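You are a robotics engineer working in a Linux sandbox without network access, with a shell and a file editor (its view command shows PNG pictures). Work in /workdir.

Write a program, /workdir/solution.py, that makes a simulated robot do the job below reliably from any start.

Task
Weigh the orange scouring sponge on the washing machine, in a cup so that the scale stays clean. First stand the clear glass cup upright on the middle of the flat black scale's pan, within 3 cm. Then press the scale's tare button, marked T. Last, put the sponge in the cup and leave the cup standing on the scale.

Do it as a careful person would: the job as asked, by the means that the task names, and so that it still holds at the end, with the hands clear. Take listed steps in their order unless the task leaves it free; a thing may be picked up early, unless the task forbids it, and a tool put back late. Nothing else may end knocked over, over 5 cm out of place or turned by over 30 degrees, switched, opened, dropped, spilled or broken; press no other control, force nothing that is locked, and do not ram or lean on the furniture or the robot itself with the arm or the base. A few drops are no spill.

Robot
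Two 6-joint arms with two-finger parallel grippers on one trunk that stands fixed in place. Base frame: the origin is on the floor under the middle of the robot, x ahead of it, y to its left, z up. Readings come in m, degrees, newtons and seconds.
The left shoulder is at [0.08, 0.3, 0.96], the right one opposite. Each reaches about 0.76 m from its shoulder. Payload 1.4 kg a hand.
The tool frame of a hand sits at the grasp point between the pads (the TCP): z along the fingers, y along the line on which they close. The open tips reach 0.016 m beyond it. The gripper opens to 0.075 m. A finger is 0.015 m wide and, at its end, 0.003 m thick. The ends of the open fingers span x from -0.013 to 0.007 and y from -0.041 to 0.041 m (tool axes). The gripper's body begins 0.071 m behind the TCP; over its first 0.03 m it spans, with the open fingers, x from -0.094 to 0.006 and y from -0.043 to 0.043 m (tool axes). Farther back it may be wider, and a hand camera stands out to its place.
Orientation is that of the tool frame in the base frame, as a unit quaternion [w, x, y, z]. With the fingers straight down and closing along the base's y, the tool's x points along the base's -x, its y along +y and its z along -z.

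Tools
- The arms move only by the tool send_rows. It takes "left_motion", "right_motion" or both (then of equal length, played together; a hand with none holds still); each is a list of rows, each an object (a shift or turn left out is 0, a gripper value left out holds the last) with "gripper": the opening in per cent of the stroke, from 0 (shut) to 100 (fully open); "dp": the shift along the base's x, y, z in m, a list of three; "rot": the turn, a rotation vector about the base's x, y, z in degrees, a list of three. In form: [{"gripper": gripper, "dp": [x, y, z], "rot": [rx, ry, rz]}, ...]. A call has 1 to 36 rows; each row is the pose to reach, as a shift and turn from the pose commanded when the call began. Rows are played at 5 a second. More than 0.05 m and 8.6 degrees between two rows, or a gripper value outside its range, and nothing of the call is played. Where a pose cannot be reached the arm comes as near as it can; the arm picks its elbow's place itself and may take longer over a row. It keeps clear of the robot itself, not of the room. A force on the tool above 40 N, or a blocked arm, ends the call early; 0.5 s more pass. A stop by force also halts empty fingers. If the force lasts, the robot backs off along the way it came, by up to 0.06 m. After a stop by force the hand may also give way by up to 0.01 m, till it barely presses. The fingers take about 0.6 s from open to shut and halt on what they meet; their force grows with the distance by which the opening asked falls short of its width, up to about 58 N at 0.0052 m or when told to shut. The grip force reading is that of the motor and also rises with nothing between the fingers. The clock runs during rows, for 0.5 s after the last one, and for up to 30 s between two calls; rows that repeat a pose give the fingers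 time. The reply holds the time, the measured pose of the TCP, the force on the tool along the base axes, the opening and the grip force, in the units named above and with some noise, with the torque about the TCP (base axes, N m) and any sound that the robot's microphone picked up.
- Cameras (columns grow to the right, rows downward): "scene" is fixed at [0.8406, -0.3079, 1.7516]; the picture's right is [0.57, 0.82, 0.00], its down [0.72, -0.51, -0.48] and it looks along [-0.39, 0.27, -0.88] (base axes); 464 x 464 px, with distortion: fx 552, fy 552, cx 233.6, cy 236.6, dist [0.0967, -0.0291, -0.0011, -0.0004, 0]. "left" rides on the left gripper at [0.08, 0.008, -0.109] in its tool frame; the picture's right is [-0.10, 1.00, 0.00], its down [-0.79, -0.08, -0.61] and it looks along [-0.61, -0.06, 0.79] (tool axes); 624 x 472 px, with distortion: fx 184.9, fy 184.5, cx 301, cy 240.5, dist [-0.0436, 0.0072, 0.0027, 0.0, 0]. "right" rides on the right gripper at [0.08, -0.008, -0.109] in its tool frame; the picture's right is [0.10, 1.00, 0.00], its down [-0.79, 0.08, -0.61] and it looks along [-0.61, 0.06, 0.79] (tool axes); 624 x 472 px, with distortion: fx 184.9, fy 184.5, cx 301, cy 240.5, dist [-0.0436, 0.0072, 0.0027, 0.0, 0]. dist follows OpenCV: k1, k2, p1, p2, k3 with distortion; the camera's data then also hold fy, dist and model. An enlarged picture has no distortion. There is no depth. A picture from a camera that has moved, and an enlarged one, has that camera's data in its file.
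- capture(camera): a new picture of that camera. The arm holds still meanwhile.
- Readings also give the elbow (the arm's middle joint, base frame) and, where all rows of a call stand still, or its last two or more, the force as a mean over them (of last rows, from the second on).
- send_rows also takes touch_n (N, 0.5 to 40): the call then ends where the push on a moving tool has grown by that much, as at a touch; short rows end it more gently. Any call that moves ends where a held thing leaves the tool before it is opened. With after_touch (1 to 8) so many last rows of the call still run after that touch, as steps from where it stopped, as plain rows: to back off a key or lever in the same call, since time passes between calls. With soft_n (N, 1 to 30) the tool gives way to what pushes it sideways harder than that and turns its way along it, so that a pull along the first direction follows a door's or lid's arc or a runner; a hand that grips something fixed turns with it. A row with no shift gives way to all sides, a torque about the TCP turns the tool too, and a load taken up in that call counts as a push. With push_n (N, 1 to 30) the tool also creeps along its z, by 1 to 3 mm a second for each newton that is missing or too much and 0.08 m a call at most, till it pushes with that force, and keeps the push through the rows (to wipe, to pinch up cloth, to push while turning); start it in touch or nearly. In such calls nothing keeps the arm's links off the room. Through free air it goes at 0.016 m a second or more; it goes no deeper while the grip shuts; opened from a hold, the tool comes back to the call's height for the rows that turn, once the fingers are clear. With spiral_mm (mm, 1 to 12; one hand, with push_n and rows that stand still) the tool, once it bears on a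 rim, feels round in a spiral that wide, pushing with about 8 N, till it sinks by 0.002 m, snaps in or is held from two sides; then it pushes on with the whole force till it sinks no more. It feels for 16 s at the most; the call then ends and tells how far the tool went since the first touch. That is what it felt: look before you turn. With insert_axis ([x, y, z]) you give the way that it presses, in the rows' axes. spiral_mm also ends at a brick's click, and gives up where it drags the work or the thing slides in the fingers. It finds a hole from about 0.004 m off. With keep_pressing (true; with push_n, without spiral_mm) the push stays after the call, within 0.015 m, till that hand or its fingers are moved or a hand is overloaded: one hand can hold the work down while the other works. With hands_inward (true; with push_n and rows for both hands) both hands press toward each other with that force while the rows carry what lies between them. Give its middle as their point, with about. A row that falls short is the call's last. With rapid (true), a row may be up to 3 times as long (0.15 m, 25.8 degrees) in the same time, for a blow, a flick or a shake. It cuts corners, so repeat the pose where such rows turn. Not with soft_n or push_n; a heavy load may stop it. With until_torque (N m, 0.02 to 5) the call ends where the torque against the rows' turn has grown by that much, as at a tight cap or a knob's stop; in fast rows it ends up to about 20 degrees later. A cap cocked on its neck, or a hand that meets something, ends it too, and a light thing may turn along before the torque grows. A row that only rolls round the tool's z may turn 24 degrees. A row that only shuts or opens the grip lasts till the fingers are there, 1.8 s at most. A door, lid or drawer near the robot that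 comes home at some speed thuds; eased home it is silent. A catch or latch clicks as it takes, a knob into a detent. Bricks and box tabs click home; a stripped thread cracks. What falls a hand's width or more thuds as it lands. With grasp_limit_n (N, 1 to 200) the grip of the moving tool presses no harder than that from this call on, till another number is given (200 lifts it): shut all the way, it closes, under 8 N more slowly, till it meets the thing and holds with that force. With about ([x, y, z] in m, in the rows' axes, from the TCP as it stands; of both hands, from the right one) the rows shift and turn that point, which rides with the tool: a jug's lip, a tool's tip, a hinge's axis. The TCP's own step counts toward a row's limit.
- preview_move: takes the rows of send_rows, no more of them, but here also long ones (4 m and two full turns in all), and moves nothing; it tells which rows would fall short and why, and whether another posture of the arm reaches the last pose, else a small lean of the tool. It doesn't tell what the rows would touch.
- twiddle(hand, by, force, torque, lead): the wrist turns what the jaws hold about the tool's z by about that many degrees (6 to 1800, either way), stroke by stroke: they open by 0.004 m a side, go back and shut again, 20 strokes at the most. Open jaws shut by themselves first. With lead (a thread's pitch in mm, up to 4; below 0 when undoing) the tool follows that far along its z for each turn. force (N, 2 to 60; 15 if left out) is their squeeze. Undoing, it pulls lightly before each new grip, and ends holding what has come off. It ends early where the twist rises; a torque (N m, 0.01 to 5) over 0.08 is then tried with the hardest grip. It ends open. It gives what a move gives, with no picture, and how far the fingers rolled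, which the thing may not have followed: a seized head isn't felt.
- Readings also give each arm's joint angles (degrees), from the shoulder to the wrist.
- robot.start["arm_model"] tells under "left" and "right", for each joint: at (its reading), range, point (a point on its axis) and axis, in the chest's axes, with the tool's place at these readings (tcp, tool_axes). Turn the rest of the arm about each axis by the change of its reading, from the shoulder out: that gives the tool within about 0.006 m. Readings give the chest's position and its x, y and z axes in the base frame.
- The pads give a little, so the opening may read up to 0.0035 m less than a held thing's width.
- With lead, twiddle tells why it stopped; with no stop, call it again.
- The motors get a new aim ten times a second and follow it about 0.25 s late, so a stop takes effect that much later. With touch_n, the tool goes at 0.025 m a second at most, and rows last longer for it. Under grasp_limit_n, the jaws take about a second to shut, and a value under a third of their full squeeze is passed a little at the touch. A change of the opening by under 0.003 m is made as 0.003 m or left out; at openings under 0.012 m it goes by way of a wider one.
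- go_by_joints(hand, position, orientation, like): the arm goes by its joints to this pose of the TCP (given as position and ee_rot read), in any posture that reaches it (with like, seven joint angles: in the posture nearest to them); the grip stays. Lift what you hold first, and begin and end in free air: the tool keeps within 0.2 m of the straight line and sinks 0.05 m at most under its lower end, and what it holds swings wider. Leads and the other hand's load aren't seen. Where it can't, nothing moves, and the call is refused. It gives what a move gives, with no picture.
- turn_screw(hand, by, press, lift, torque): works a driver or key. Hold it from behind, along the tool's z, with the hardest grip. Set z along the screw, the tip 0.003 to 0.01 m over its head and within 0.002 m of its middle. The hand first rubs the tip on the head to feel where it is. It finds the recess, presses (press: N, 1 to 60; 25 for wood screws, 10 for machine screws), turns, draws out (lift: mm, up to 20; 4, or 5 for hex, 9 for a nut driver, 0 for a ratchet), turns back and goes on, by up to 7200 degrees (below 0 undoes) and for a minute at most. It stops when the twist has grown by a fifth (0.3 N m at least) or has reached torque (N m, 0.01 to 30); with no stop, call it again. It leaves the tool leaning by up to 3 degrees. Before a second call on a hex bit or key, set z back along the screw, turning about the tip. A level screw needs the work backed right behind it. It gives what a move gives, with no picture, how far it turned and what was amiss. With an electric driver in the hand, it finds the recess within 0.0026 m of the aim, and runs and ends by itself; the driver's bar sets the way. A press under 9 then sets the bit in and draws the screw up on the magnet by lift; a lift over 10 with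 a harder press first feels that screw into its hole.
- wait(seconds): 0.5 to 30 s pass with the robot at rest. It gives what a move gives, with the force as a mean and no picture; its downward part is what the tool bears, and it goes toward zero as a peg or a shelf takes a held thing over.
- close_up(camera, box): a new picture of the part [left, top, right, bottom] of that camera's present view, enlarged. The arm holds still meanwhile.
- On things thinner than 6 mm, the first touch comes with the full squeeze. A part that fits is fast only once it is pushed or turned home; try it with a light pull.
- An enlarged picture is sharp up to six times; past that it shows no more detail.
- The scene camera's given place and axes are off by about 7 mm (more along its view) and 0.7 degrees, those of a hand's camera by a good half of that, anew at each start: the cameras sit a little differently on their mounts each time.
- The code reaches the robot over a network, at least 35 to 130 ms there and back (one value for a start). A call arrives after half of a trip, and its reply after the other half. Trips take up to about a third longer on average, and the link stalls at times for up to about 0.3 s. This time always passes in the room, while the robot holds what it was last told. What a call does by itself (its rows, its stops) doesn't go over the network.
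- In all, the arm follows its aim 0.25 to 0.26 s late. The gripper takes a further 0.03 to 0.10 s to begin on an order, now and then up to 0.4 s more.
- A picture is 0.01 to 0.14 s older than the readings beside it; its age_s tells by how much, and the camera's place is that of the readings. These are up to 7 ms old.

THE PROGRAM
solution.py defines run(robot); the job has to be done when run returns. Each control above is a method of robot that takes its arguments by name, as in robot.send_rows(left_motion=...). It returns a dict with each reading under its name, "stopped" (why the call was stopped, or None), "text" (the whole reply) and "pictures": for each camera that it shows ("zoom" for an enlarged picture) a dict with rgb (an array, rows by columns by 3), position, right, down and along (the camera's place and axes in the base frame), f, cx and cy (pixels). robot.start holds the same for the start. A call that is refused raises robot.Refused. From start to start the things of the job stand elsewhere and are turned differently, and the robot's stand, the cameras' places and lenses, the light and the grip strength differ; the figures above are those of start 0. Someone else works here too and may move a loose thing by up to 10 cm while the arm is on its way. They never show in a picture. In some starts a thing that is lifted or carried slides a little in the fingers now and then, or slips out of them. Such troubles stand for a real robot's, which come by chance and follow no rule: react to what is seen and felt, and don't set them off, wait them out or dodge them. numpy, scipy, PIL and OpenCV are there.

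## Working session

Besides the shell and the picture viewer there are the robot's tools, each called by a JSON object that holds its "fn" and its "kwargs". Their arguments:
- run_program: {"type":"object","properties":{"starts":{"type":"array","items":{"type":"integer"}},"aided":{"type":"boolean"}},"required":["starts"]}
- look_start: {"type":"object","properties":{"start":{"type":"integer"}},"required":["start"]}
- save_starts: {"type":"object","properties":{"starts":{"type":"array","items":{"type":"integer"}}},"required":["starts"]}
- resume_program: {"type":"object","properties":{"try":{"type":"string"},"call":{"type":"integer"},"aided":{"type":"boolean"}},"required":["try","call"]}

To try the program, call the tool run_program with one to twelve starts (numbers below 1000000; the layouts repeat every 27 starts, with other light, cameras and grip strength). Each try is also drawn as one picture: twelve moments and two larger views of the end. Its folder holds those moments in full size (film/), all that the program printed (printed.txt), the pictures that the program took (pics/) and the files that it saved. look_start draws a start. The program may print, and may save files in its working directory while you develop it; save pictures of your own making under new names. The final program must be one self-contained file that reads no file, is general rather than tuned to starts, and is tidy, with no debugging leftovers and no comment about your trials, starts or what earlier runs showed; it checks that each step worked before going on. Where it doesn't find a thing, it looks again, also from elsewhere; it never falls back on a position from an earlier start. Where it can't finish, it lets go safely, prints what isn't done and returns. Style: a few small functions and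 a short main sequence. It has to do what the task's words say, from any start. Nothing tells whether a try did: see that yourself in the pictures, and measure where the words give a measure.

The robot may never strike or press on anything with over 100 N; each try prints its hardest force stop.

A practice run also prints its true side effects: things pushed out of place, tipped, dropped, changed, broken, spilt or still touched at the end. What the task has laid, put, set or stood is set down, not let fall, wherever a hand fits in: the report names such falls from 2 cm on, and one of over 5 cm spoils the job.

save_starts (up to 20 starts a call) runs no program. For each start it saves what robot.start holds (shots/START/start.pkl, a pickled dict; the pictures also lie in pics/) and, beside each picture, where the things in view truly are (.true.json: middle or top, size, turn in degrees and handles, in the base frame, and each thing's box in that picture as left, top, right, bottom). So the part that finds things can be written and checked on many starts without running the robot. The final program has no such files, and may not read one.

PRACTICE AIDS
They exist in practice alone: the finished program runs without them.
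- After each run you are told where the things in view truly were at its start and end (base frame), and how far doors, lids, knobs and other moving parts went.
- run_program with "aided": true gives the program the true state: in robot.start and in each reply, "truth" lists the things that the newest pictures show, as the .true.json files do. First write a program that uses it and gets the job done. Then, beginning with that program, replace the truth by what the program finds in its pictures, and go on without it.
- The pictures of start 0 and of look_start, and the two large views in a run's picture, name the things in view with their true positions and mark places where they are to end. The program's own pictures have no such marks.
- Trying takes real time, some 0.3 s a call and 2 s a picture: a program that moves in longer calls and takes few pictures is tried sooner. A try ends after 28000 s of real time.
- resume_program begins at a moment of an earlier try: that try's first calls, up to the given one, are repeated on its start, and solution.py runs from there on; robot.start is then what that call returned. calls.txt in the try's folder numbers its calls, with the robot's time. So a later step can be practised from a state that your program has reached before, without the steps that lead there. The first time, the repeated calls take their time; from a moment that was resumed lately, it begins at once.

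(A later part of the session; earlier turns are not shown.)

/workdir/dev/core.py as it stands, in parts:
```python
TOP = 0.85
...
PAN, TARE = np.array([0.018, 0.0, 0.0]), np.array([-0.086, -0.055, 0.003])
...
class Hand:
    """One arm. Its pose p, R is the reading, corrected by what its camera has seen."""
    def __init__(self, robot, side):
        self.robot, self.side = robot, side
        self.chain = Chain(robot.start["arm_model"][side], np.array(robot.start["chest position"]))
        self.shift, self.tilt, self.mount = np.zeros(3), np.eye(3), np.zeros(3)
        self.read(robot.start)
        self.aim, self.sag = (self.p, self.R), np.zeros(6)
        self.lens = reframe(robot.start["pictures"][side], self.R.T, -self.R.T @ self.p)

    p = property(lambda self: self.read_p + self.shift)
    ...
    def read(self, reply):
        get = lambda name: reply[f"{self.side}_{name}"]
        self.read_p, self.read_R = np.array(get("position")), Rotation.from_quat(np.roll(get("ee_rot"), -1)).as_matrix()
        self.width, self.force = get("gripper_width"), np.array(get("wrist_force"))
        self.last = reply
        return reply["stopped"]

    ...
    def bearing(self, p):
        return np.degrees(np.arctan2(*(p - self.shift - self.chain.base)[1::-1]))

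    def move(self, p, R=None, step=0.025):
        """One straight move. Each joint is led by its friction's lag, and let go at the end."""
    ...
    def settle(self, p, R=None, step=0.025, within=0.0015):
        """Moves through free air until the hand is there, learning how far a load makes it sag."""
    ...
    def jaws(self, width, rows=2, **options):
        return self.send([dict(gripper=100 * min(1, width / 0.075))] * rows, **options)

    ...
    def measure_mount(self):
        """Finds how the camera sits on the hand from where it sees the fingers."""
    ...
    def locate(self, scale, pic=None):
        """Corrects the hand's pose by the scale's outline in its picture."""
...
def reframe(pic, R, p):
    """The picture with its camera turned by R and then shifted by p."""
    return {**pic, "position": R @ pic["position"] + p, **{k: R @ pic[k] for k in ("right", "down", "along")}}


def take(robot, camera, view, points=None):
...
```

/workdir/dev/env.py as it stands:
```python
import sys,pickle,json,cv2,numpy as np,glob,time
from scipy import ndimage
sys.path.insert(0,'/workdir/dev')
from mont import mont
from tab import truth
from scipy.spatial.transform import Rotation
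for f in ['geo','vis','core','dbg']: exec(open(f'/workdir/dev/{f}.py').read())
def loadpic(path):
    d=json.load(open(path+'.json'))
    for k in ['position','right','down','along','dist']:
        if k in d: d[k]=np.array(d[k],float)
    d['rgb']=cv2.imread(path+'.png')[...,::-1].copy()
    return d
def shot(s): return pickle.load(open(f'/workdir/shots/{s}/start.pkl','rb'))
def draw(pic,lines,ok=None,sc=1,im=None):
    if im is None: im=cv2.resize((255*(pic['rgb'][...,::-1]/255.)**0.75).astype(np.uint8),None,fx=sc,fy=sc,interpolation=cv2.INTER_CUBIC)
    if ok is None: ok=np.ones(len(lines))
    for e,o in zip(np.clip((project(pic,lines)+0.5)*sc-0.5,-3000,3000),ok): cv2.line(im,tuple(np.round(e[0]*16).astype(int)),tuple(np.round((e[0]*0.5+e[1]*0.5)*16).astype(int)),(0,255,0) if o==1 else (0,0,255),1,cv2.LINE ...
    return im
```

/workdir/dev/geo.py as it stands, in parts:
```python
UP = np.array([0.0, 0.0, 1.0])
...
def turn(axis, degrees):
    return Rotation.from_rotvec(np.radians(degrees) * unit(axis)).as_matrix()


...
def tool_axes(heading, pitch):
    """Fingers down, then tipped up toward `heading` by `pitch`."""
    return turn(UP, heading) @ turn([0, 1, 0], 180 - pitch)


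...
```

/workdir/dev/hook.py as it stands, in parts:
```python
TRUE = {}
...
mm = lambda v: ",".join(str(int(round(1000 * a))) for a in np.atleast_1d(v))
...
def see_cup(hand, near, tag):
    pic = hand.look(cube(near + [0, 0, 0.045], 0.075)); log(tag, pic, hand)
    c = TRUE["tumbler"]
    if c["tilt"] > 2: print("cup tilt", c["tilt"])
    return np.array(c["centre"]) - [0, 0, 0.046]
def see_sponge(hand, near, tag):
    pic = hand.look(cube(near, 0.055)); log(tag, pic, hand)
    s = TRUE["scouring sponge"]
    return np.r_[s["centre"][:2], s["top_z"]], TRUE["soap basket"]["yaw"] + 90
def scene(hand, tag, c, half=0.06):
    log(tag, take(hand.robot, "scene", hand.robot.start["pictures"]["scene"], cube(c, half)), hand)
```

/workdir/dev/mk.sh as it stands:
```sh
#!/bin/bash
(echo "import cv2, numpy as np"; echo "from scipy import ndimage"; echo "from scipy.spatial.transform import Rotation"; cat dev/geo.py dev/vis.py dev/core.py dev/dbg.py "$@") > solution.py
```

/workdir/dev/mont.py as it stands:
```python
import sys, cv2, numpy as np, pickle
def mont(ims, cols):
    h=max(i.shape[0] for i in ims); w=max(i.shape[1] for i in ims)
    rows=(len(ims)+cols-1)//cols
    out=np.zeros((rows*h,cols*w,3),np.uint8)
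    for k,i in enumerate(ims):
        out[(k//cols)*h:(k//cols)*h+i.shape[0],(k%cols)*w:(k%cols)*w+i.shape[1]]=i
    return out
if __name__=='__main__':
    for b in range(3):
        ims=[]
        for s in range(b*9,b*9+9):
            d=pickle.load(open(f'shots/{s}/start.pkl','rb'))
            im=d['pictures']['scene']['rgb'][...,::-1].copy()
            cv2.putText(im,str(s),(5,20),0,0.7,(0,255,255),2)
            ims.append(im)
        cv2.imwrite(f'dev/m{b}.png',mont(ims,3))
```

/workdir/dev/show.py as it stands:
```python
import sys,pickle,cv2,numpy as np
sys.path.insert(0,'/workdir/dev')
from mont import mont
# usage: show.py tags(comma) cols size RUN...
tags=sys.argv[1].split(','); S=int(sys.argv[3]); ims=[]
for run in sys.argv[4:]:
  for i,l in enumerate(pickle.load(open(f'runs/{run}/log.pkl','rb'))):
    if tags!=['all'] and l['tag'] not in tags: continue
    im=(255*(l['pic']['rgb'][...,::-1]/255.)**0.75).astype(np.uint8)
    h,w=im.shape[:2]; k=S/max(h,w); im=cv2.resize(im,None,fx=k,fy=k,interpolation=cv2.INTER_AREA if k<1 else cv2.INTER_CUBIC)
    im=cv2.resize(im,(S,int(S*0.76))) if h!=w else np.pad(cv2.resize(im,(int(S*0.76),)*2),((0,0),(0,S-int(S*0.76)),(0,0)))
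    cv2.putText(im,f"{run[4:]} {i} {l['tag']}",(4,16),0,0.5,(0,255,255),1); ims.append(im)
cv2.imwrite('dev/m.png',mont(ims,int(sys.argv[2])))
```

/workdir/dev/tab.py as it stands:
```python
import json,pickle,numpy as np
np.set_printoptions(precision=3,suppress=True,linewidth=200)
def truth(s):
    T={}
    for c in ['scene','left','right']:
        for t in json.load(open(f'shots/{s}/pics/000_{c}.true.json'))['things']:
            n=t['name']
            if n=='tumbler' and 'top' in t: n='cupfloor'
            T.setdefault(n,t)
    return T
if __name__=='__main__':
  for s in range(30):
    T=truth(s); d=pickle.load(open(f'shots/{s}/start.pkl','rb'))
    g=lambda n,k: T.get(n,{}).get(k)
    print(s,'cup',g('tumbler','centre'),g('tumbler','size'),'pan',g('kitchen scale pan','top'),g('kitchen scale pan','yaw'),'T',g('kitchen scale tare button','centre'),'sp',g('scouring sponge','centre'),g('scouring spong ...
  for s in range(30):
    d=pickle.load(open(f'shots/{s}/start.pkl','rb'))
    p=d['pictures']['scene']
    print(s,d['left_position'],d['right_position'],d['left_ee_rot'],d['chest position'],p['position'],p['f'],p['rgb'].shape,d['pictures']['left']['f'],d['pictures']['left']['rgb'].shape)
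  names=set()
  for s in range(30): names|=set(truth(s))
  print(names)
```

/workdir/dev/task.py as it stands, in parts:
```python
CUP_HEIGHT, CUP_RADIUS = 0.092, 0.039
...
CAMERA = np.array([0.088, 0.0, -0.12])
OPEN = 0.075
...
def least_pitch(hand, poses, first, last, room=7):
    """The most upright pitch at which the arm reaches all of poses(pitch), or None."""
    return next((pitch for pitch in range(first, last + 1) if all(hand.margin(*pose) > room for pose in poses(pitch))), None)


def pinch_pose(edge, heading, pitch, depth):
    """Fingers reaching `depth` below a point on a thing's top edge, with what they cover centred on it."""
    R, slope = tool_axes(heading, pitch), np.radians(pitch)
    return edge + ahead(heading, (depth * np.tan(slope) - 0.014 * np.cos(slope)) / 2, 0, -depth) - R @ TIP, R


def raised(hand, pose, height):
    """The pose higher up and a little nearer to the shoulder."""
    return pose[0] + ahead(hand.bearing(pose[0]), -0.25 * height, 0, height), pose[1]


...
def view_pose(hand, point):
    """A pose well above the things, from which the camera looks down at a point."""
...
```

View /workdir/dev/m.png

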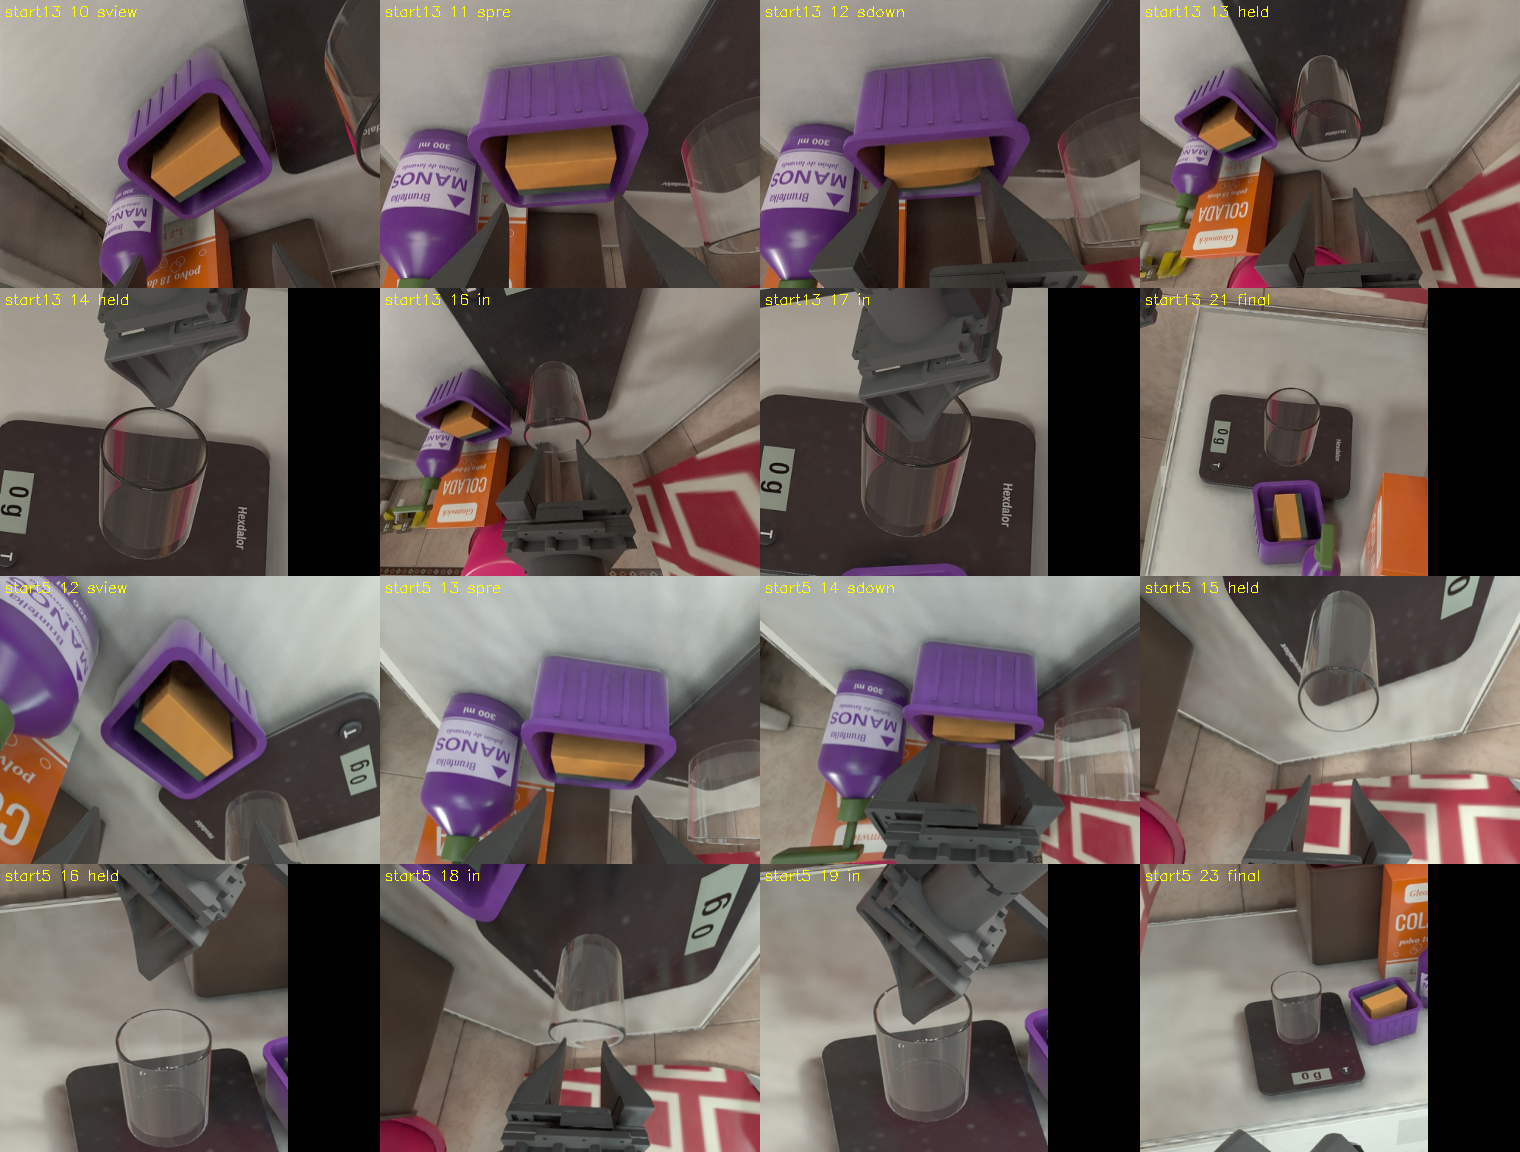

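```bash
cd /workdir && python3 dev/clr.py; python3 - <<'E'
exec(open('dev/env.py').read())
for s in range(27):
    T=truth(s); d=shot(s); sc=T['kitchen scale']; A=turn(UP,sc['yaw']+90); pan=np.r_[sc['centre'][:2],0]+A@PAN
    sp=np.array(T['scouring sponge']['centre']); bk=T['soap basket']
    print(s,'pan',pan[:2],'yaw',sc['yaw'],'sp',(A.T@(sp-pan)),'bkyaw',bk['yaw']-sc['yaw'],'cup',T['tumbler']['centre'][:2], np.round(np.array(d['chest position']),2))
E
```

```text
5 radial 6 axis 57 insert pitch 39 79
   dev 20 10:14bo-cam 15:15bo-cam 20:16bo-cam 25:11bo-bod 30:3bo-bod 35:-3bo-bod 40:-9bo-bod 45:-14bo-bod 50:-16bo-bod 55:-15bo-bod 60:-15bo-bod 65:-15bo-bod 70:-16bo-bod
   dev 30 10:23cu-fin 15:20bo-bod 20:12bo-bod 25:4bo-bod 30:-3bo-bod 35:-5bo-bod 40:-4bo-bod 45:-2bo-bod 50:-2bo-bod 55:-3bo-bod 60:-3bo-bod 65:-6bo-bod 70:-9ta-cam
21 radial 10 axis 57 insert pitch 48 79
   dev 20 15:15bo-cam 20:16bo-cam 25:11bo-bod 30:3bo-bod 35:-3bo-bod 40:-9bo-bod 45:-14bo-bod 50:-16bo-bod 55:-15bo-bod 60:-15bo-bod 65:-15bo-bod 70:-16bo-bod
   dev 30 15:20bo-bod 20:12bo-bod 25:4bo-bod 30:-3bo-bod 35:-5bo-bod 40:-4bo-bod 45:-2bo-bod 50:-2bo-bod 55:-3bo-bod 60:-3bo-bod 65:-6bo-bod 70:-9ta-cam
8 radial -15 axis -78 insert pitch 22 79
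   dev 20 20:15bo-bod 25:14cu-cam 30:14cu-cam 35:13cu-cam 40:13cu-cam 45:13cu-cam 50:13cu-cam 55:10sc-cam 60:-4sc-cam 65:-5sc-cam 70:-9ta-cam
   dev 30 15:-2bo-fin 20:3bo-fin 25:7bo-fin 30:12bo-fin 35:19bo-fin 40:27bo-fin 45:24cu-bod 50:19cu-bod 55:10sc-cam 60:-4sc-cam 65:-5sc-cam 70:-9ta-cam
13 radial -20 axis -78 insert pitch 22 79
   dev 20 20:15bo-bod 25:14cu-cam 30:14cu-cam 35:13cu-cam 40:13cu-cam 45:13cu-cam 50:13cu-cam 55:10sc-cam 60:-4sc-cam 65:-5sc-cam 70:-9ta-cam
   dev 30 20:3bo-fin 25:7bo-fin 30:12bo-fin 35:19bo-fin 40:27bo-fin 45:24cu-bod 50:19cu-bod 55:10sc-cam 60:-4sc-cam 65:-5sc-cam 70:-9ta-cam
10 radial -35 axis -78 insert pitch 27 79
   dev 20 35:13cu-cam 40:13cu-cam 45:13cu-cam 50:13cu-cam 55:10sc-cam 60:-4sc-cam 65:-5sc-cam 70:-9ta-cam
   dev 30 35:19bo-fin 40:27bo-fin 45:24cu-bod 50:19cu-bod 55:10sc-cam 60:-4sc-cam 65:-5sc-cam 70:-9ta-cam
19 radial -22 axis -78 insert pitch 42 79
   dev 20 50:13cu-cam 55:10sc-cam 60:-4sc-cam 65:-5sc-cam 70:-9ta-cam
   dev 30 45:24cu-bod 50:19cu-bod 55:10sc-cam 60:-4sc-cam 65:-5sc-cam 70:-9ta-cam
1 radial -24 axis -78 insert pitch 54 79
   dev 20 65:-5sc-cam 70:-9ta-cam
   dev 30 60:-4sc-cam 65:-5sc-cam 70:-9ta-cam
0 pan [ 0.5997 -0.1467] yaw -135.0 sp [ 0.006  -0.1471  0.884 ] bkyaw 12.0 cup [0.768, -0.049] [0.   0.   0.96]
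1 pan [0.678 0.17 ] yaw -90.0 sp [ 0.006 -0.147  0.884] bkyaw 12.0 cup [0.722, 0.351] [0.   0.   0.96]
2 pan [0.528 0.32 ] yaw -90.0 sp [ 0.006 -0.147  0.884] bkyaw 12.0 cup [0.533, 0.514] [-0.   -0.    0.96]
3 pan [0.528 0.32 ] yaw -90.0 sp [ 0.006 -0.147  0.884] bkyaw 12.0 cup [0.59, 0.507] [-0.    0.    0.96]
4 pan [0.528 0.32 ] yaw -90.0 sp [ 0.006 -0.147  0.884] bkyaw 12.0 cup [0.46, 0.552] [0.   0.   0.96]
5 pan [ 0.5997 -0.1467] yaw -135.0 sp [ 0.006  -0.1471  0.884 ] bkyaw 12.0 cup [0.686, 0.04] [-0.    0.    0.96]
6 pan [0.528 0.27 ] yaw -90.0 sp [ 0.006 -0.147  0.884] bkyaw 12.0 cup [0.442, 0.492] [-0.    0.    0.96]
7 pan [0.528 0.32 ] yaw -90.0 sp [ 0.006 -0.147  0.884] bkyaw 12.0 cup [0.522, 0.509] [-0.   -0.    0.96]
8 pan [0.528 0.32 ] yaw -90.0 sp [ 0.006 -0.147  0.884] bkyaw 12.0 cup [0.532, 0.481] [0.   0.   0.96]
9 pan [ 0.5997 -0.1467] yaw -135.0 sp [ 0.006  -0.1471  0.884 ] bkyaw 12.0 cup [0.701, 0.006] [ 0.   -0.    0.96]
10 pan [0.528 0.12 ] yaw -90.0 sp [ 0.006 -0.147  0.884] bkyaw 12.0 cup [0.584, 0.273] [ 0.   -0.    0.96]
11 pan [0.528 0.32 ] yaw -90.0 sp [ 0.006 -0.147  0.884] bkyaw 12.0 cup [0.513, 0.536] [0.   0.   0.96]
12 pan [0.528 0.32 ] yaw -90.0 sp [ 0.006 -0.147  0.884] bkyaw 12.0 cup [0.6, 0.469] [-0.    0.    0.96]
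13 pan [0.528 0.27 ] yaw -90.0 sp [ 0.006 -0.147  0.884] bkyaw 12.0 cup [0.499, 0.45] [ 0.   -0.    0.96]
14 pan [0.678 0.17 ] yaw -90.0 sp [ 0.006 -0.147  0.884] bkyaw 12.0 cup [0.623, 0.391] [ 0.   -0.    0.96]
15 pan [0.578 0.32 ] yaw -90.0 sp [ 0.006 -0.147  0.884] bkyaw 12.0 cup [0.515, 0.544] [0.   0.   0.96]
16 pan [0.528 0.32 ] yaw -90.0 sp [ 0.006 -0.147  0.884] bkyaw 12.0 cup [0.591, 0.476] [0.   0.   0.96]
17 pan [ 0.5997 -0.1467] yaw -135.0 sp [ 0.006  -0.1471  0.884 ] bkyaw 12.0 cup [0.759, 0.02] [-0.    0.    0.96]
18 pan [ 0.5997 -0.1467] yaw -135.0 sp [ 0.006  -0.1471  0.884 ] bkyaw 12.0 cup [0.793, -0.047] [ 0.   -0.    0.96]
19 pan [0.628 0.22 ] yaw -90.0 sp [ 0.006 -0.147  0.884] bkyaw 12.0 cup [0.684, 0.404] [-0.   -0.    0.96]
20 pan [ 0.5997 -0.1467] yaw -135.0 sp [ 0.006  -0.1471  0.884 ] bkyaw 12.0 cup [0.687, 0.018] [0.   0.   0.96]
21 pan [ 0.6347 -0.1117] yaw -135.0 sp [ 0.006  -0.1471  0.884 ] bkyaw 12.0 cup [0.725, 0.088] [-0.    0.    0.96]
22 pan [ 0.5997 -0.1467] yaw -135.0 sp [ 0.006  -0.1471  0.884 ] bkyaw 12.0 cup [0.692, 0.019] [0.   0.   0.96]
23 pan [0.528 0.27 ] yaw -90.0 sp [ 0.006 -0.147  0.884] bkyaw 12.0 cup [0.505, 0.481] [-0.    0.    0.96]
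24 pan [ 0.5997 -0.1467] yaw -135.0 sp [ 0.006  -0.1471  0.884 ] bkyaw 12.0 cup [0.689, -0.019] [-0.    0.    0.96]
25 pan [ 0.5997 -0.1467] yaw -135.0 sp [ 0.006  -0.1471  0.884 ] bkyaw 12.0 cup [0.708, 0.021] [-0.   -0.    0.96]
26 pan [ 0.5997 -0.1467] yaw -135.0 sp [ 0.006  -0.1471  0.884 ] bkyaw 12.0 cup [0.78, -0.04] [-0.    0.    0.96]
```

```bash
cd /workdir
python3 - <<'E'
import re
s=open('dev/core.py').read()
s=s.replace('''        self.read(robot.start)
        self.aim, self.sag = (self.p, self.R), np.zeros(6)
        self.lens = reframe(robot.start["pictures"][side], self.R.T, -self.R.T @ self.p)
''','''        self.read(robot.start)
        self.aim, self.sag = (self.p, self.R), np.zeros(6)
        self.lens = reframe(robot.start["pictures"][side] if "pictures" in robot.start and side in robot.start["pictures"] else take(robot, side, None), self.R.T, -self.R.T @ self.p)
''')
open('dev/core.py','w').write(s)
E
cat > dev/e9.py <<'E'
def state(tag, rim, out):
    s = TRUE["scouring sponge"]; A = turn(UP, out); b = TRUE["soap basket"]; c = TRUE["tumbler"]
    print(" ", tag, "sp", mm(A.T @ (s["centre"] - rim)), "top", mm(s["top_z"] - rim[2]), "cup", mm(A.T @ (c["centre"] - rim)), c["tilt"], "bk", mm(b["centre"]), b["yaw"])

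def put_sponge(hand, scale, cup, top, heading):
    hand.jaws(OPEN, 3)
    hand.move(*view_pose(hand, top))
    top, heading = see_sponge(hand, top, "sview")
    rim, out = cup + CUP_HEIGHT * UP, hand.bearing(cup)
    radial = hand.bearing(top)
    axis = radial + (heading + 90 - radial + 90) % 180 - 90
    heading = axis + np.clip(radial - axis, -DEV, DEV)
    pitch = least_pitch(hand, lambda pitch: [pinch_pose(top, heading, pitch, 0.025), raised(hand, pinch_pose(top, heading, pitch, 0.025), 0.075)], 10, 70, room=5)
    depth = min(0.025, pinch_pose(top, heading, pitch, 0)[0][2] + (tool_axes(heading, pitch) @ CAMERA)[2] - TOP - 0.036)
    print("pick", round(heading), pitch, mm(depth))
    hand.jaws(0.054)
    hand.move(*raised(hand, pinch_pose(top, heading, pitch, 0.0), 0.06))
    hand.settle(*pinch_pose(top + 0.03 * UP, heading, pitch, 0.012))
    top, _ = see_sponge(hand, top, "spre")
    p, R = pinch_pose(top, heading, pitch, depth)
    hand.move(p + (depth - 0.012) * UP, R, step=0.006); print(" e", mm(hand.p - p))
    hand.jaws(0.046, grasp_limit_n=200)
    hand.move(p, R, step=0.004); print(" e", mm(hand.p - p))
    see_sponge(hand, top, "sdown"); scene(hand, "sdown", top); state("down", top, heading)
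    for _ in range(3):
        if not hand.jaws(GRIP, 3):
            break
    print(" w", hand.width, hand.last[hand.side + "_grasp_force"])
    see_sponge(hand, top, "sgrip"); state("grip", top, heading)
    for _ in range(3):
        if not hand.move(*raised(hand, (p, R), 0.075), step=0.012):
            break
    see_sponge(hand, hand.p, "slift"); scene(hand, "slift", hand.p); state("lift", hand.p, heading)
    inside = R.T @ (TRUE["scouring sponge"]["centre"] - hand.p)
    pose = lambda pitch, h: (rim + h * UP - tool_axes(out, pitch) @ inside, tool_axes(out, pitch))
    pin = least_pitch(hand, lambda pitch: [pose(pitch, 0.06), pose(pitch, 0)], pitch + DELTA, 79, room=5)
    print("insert", pin)
    p, R = pose(pin, 0.06)
    hand.move(np.r_[(0.75 * hand.p + 0.25 * p)[:2], p[2]], hand.R, step=0.015)
    hand.settle(p, R, step=0.015)
    see_cup(hand, cup + [0, 0, 0.06], "held"); scene(hand, "held", rim + 0.03 * UP); state("held", rim, out)
    hand.move(*pose(pin, 0.015), step=0.004)
    see_cup(hand, cup + [0, 0, 0.06], "held2"); scene(hand, "held2", rim); state("held2", rim, out)
    hand.move(*pose(pin, -0.012), step=0.004)
    see_cup(hand, cup + [0, 0, 0.03], "in"); scene(hand, "in", rim); state("in", rim, out)
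    hand.jaws(0.044, 3)
    hand.move(*raised(hand, (hand.p, R), 0.05), step=0.012)
    hand.jaws(0.012, 3)
    cup = see_cup(hand, cup + [0, 0, 0.03], "left"); scene(hand, "left", rim); state("left", rim, out); rim = cup + CUP_HEIGHT * UP
    pitch = least_pitch(hand, lambda pitch: [pinch_pose(rim + 0.05 * UP, out, pitch, 0.0)], 20, 60)
    hand.move(*pinch_pose(rim + 0.04 * UP, out, pitch, 0.0))
    hand.move(*pinch_pose(rim, out, pitch, 0.016), step=0.005)
    hand.move(*pinch_pose(rim + 0.04 * UP, out, pitch, 0.0), step=0.012)
    hand.move(*view_pose(hand, cup))
    cup = see_cup(hand, cup, "end"); scene(hand, "end", rim - 0.03 * UP); state("end", rim, out)


def run(robot):
    pic = take(robot, "scene", None)
    robot.start.setdefault("pictures", {})["scene"] = pic
    sc = TRUE["kitchen scale"]
    scale = np.r_[sc["centre"][:2], 0.868], turn(UP, sc["yaw"] + 90)
    hand = Hand(robot, "left" if sc["centre"][1] > 0 else "right")
    hand.jaws(OPEN, 3)
    hand.move(*view_pose(hand, scale[0] - scale[1] @ PAN))
    print("mount", hand.measure_mount(), hand.locate(scale))
    put_sponge(hand, scale, np.array(TRUE["tumbler"]["centre"]) - [0, 0, 0.046], np.array(TRUE["scouring sponge"]["centre"]) + [0, 0, 0.03], 0)
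E
echo "DEV, GRIP, DELTA = 20, 0.018, 0" > dev/par.py
bash dev/mk.sh dev/hook.py dev/task.py dev/e9.py dev/par.py
```

```text
(no output)
```

{"fn": "resume_program", "kwargs": {"try": "014_start13", "call": 48, "aided": true}}

```text
start 13: the program ran to its end; ended at 125 s after 50 calls; force stops 0; side effects: none; picture: runs/015_start13/film.png
truly, at the start (base frame, m): tumbler middle [0.499, 0.45, 0.896], turned -105.0 degrees; kitchen scale pan top [0.528, 0.27, 0.868], turned -90.0 degrees; kitchen scale tare button middle [0.424, 0.215, 0.869], slid to -0.0 (shut 0.0, open 0.002); scouring sponge middle [0.534, 0.123, 0.884]; kitchen scale middle [0.51, 0.27, 0.859], turned -90.0 degrees; washing machine programme dial middle [0.349, 0.255, 0.768], turned to 0.0 degrees (shut 0.0, open 300.0); detergent drawer middle [0.407, 0.453, 0.767], slid to -0.0 (shut 0.0, open 0.13); soap basket middle [0.535, 0.122, 0.88], turned -78.0 degrees; washing machine start button middle [0.353, 0.005, 0.776], slid to -0.0 (shut 0.0, open 0.004); hand soap bottle middle [0.58, 0.022, 0.922], turned -90.0 degrees; hand soap pump middle [0.58, 0.004, 1.025], slid to -0.0 (shut 0.0, open 0.013); washing powder box middle [0.667, 0.028, 0.956], turned -90.0 degrees; washing machine door middle [0.346, 0.254, 0.455], turned to -0.0 degrees (shut 0.0, open 92.0)
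truly, at the end (base frame, m): tumbler middle [0.508, 0.265, 0.914], turned -134.0 degrees; kitchen scale pan top [0.528, 0.27, 0.868], turned -90.0 degrees; kitchen scale tare button middle [0.424, 0.215, 0.869], slid to -0.0 (shut 0.0, open 0.002); scouring sponge middle [0.508, 0.265, 0.926]; tumbler top [0.508, 0.265, 0.88], turned -134.0 degrees; kitchen scale middle [0.51, 0.27, 0.859], turned -90.0 degrees; soap basket middle [0.544, 0.128, 0.88], turned -75.0 degrees; hand soap pump middle [0.58, 0.004, 1.025], slid to -0.0 (shut 0.0, open 0.013); hand soap bottle middle [0.58, 0.022, 0.922], turned -90.0 degrees; washing machine programme dial middle [0.349, 0.255, 0.768], turned to 0.0 degrees (shut 0.0, open 300.0); washing powder box middle [0.667, 0.028, 0.956], turned -90.0 degrees; detergent drawer middle [0.407, 0.453, 0.767], slid to -0.0 (shut 0.0, open 0.13); rag box middle [0.815, 0.115, 0.951], turned -90.0 degrees; large basin middle [0.801, 0.114, 1.213], turned -90.0 degrees; washing machine start button middle [0.353, 0.005, 0.776], slid to -0.0 (shut 0.0, open 0.004)
truly, parts that move: kitchen scale tare button slides from 0 (shut) to 2 (open) mm: -0 at the start, -0 to 2 on the way, -0 at the end; washing machine programme dial turns from 0 (shut) to 300 (open) degrees: 0 at the start, 0 to 0 on the way, 0 at the end; detergent drawer slides from 0 (shut) to 130 (open) mm: -0 at the start, -0 to -0 on the way, -0 at the end; washing machine start button slides from 0 (shut) to 4 (open) mm: -0 at the start, -0 to -0 on the way, -0 at the end; hand soap pump slides from 0 (shut) to 13 (open) mm: -0 at the start, -0 to -0 on the way, -0 at the end; washing machine door turns from 0 (shut) to 92 (open) degrees: -0 at the start, -0 to -0 on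 the way, -0 at the end
mount True True
pick -58 25 25
 e -1,-1,19
 e -1,-2,5
  down sp 1,3,-29 top 9 cup -124,68,0 0 bk 544,128,880 -76.0
 w 0.0196 7.9
  grip sp 1,4,-29 top 9 cup -124,68,0 0 bk 545,128,880 -76.0
  lift sp 2,12,-29 top 11 cup -110,82,-67 0 bk 544,128,880 -75.0
insert 27
  held sp 2,-7,60 top 99 cup 0,0,-46 0 bk 544,128,880 -75.0
  held2 sp -7,-7,24 top 63 cup 0,0,-46 0 bk 544,128,880 -75.0
  in sp -4,-6,6 top 50 cup 0,0,-46 0 bk 544,128,880 -75.0
  left sp -3,-7,18 top 65 cup 0,0,-46 0 bk 544,128,880 -75.0
  end sp -18,0,-34 top 1 cup -18,0,-46 0 bk 544,128,880 -75.0
```

```bash
cd /workdir && python3 dev/show.py spre,sdown,sgrip,slift,held,held2,in,left,end 4 380 015_start13 && echo ok
```

```text
ok
```

View /workdir/dev/m.png

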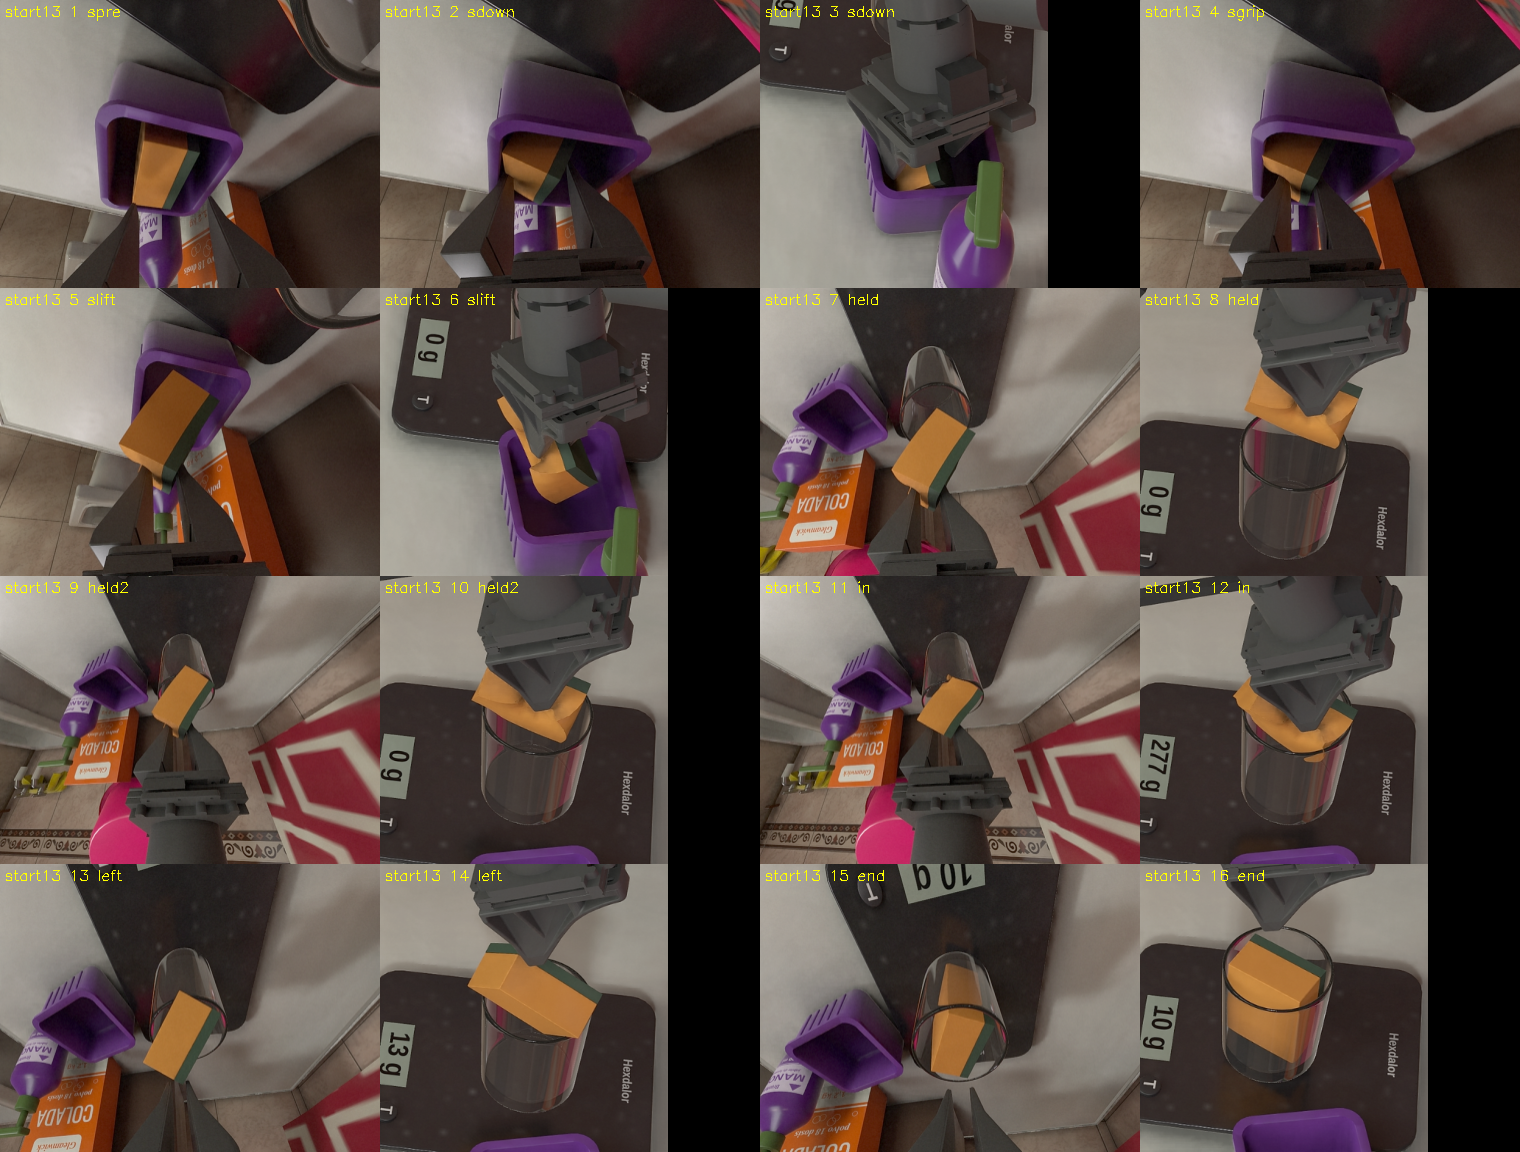

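```bash
cd /workdir
python3 - <<'E'
exec(open('dev/env.py').read())
ims=[]
for s in (0,1,2,5,6,10,14,18,19,21,23,31):
    p=shot(s)['pictures']['scene']; im=p['rgb'][...,::-1].copy()
    im=cv2.resize(im,(380,380),interpolation=cv2.INTER_AREA); cv2.putText(im,str(s),(4,16),0,0.6,(0,255,255),2); ims.append(im)
cv2.imwrite('dev/m.png',mont(ims,4))
E
```

```text
(no output)
```

View /workdir/dev/m.png

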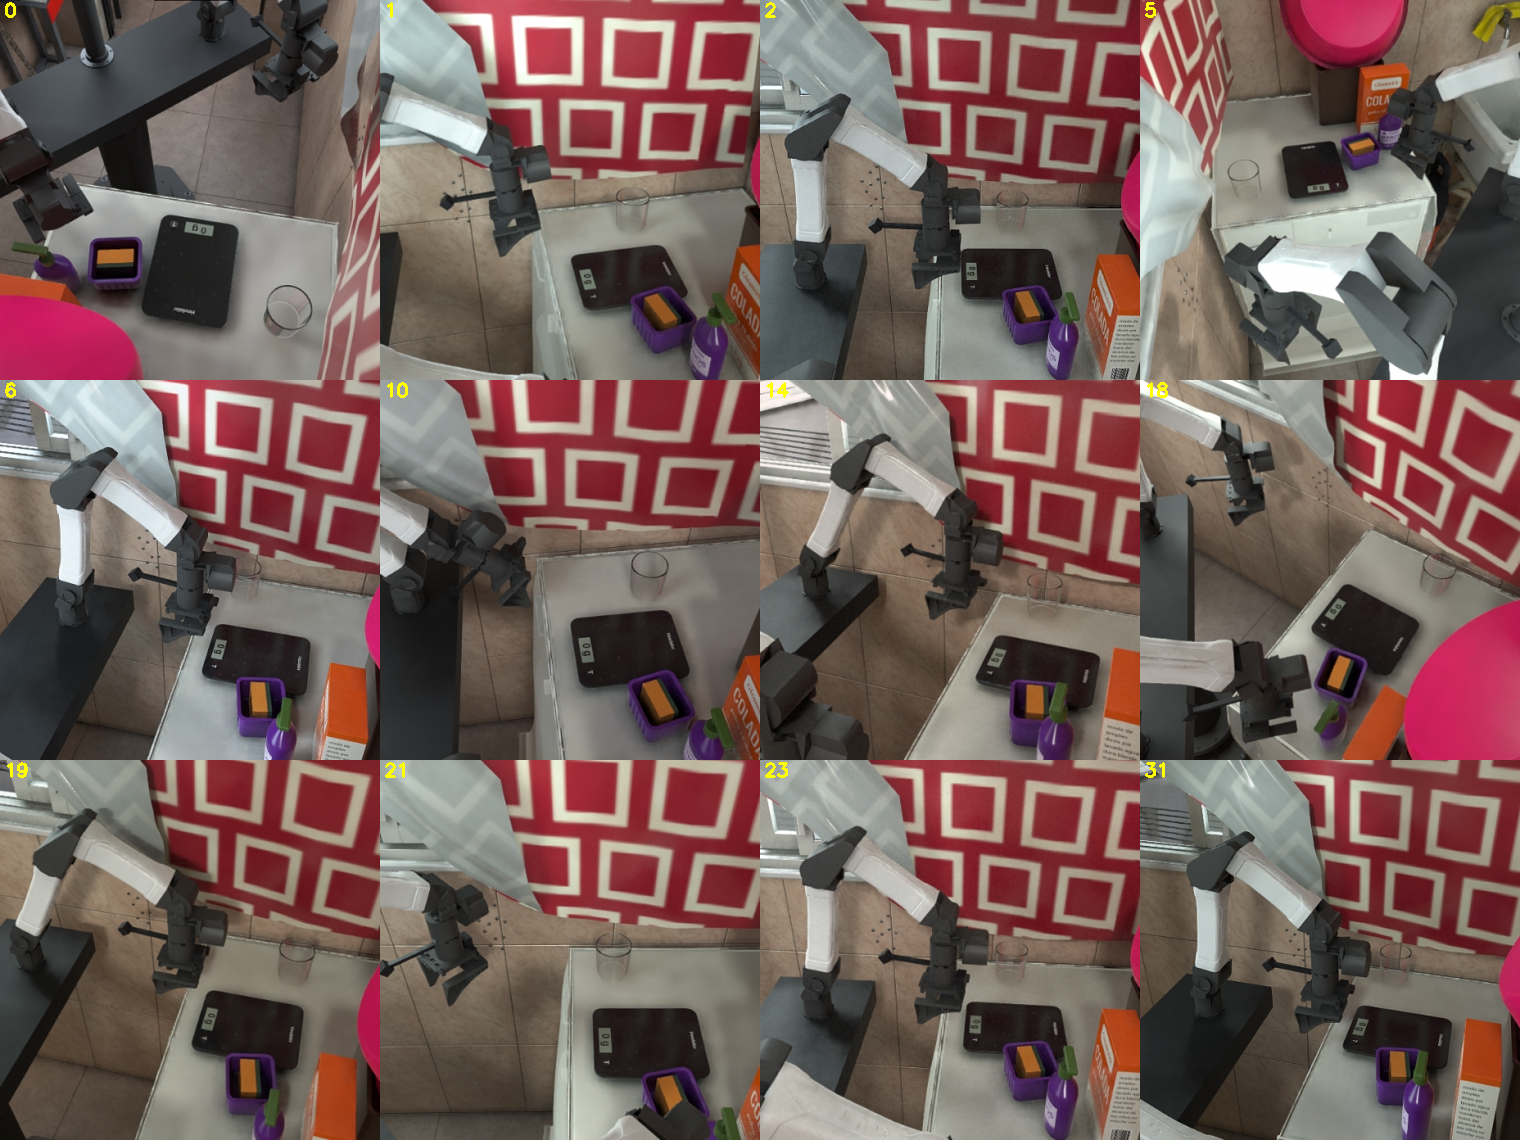

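```bash
cd /workdir && python3 dev/show.py view,far,pre,lifted,overpan,down 5 305 014_start1 014_start13 014_start5 && echo ok
```

```text
ok
```

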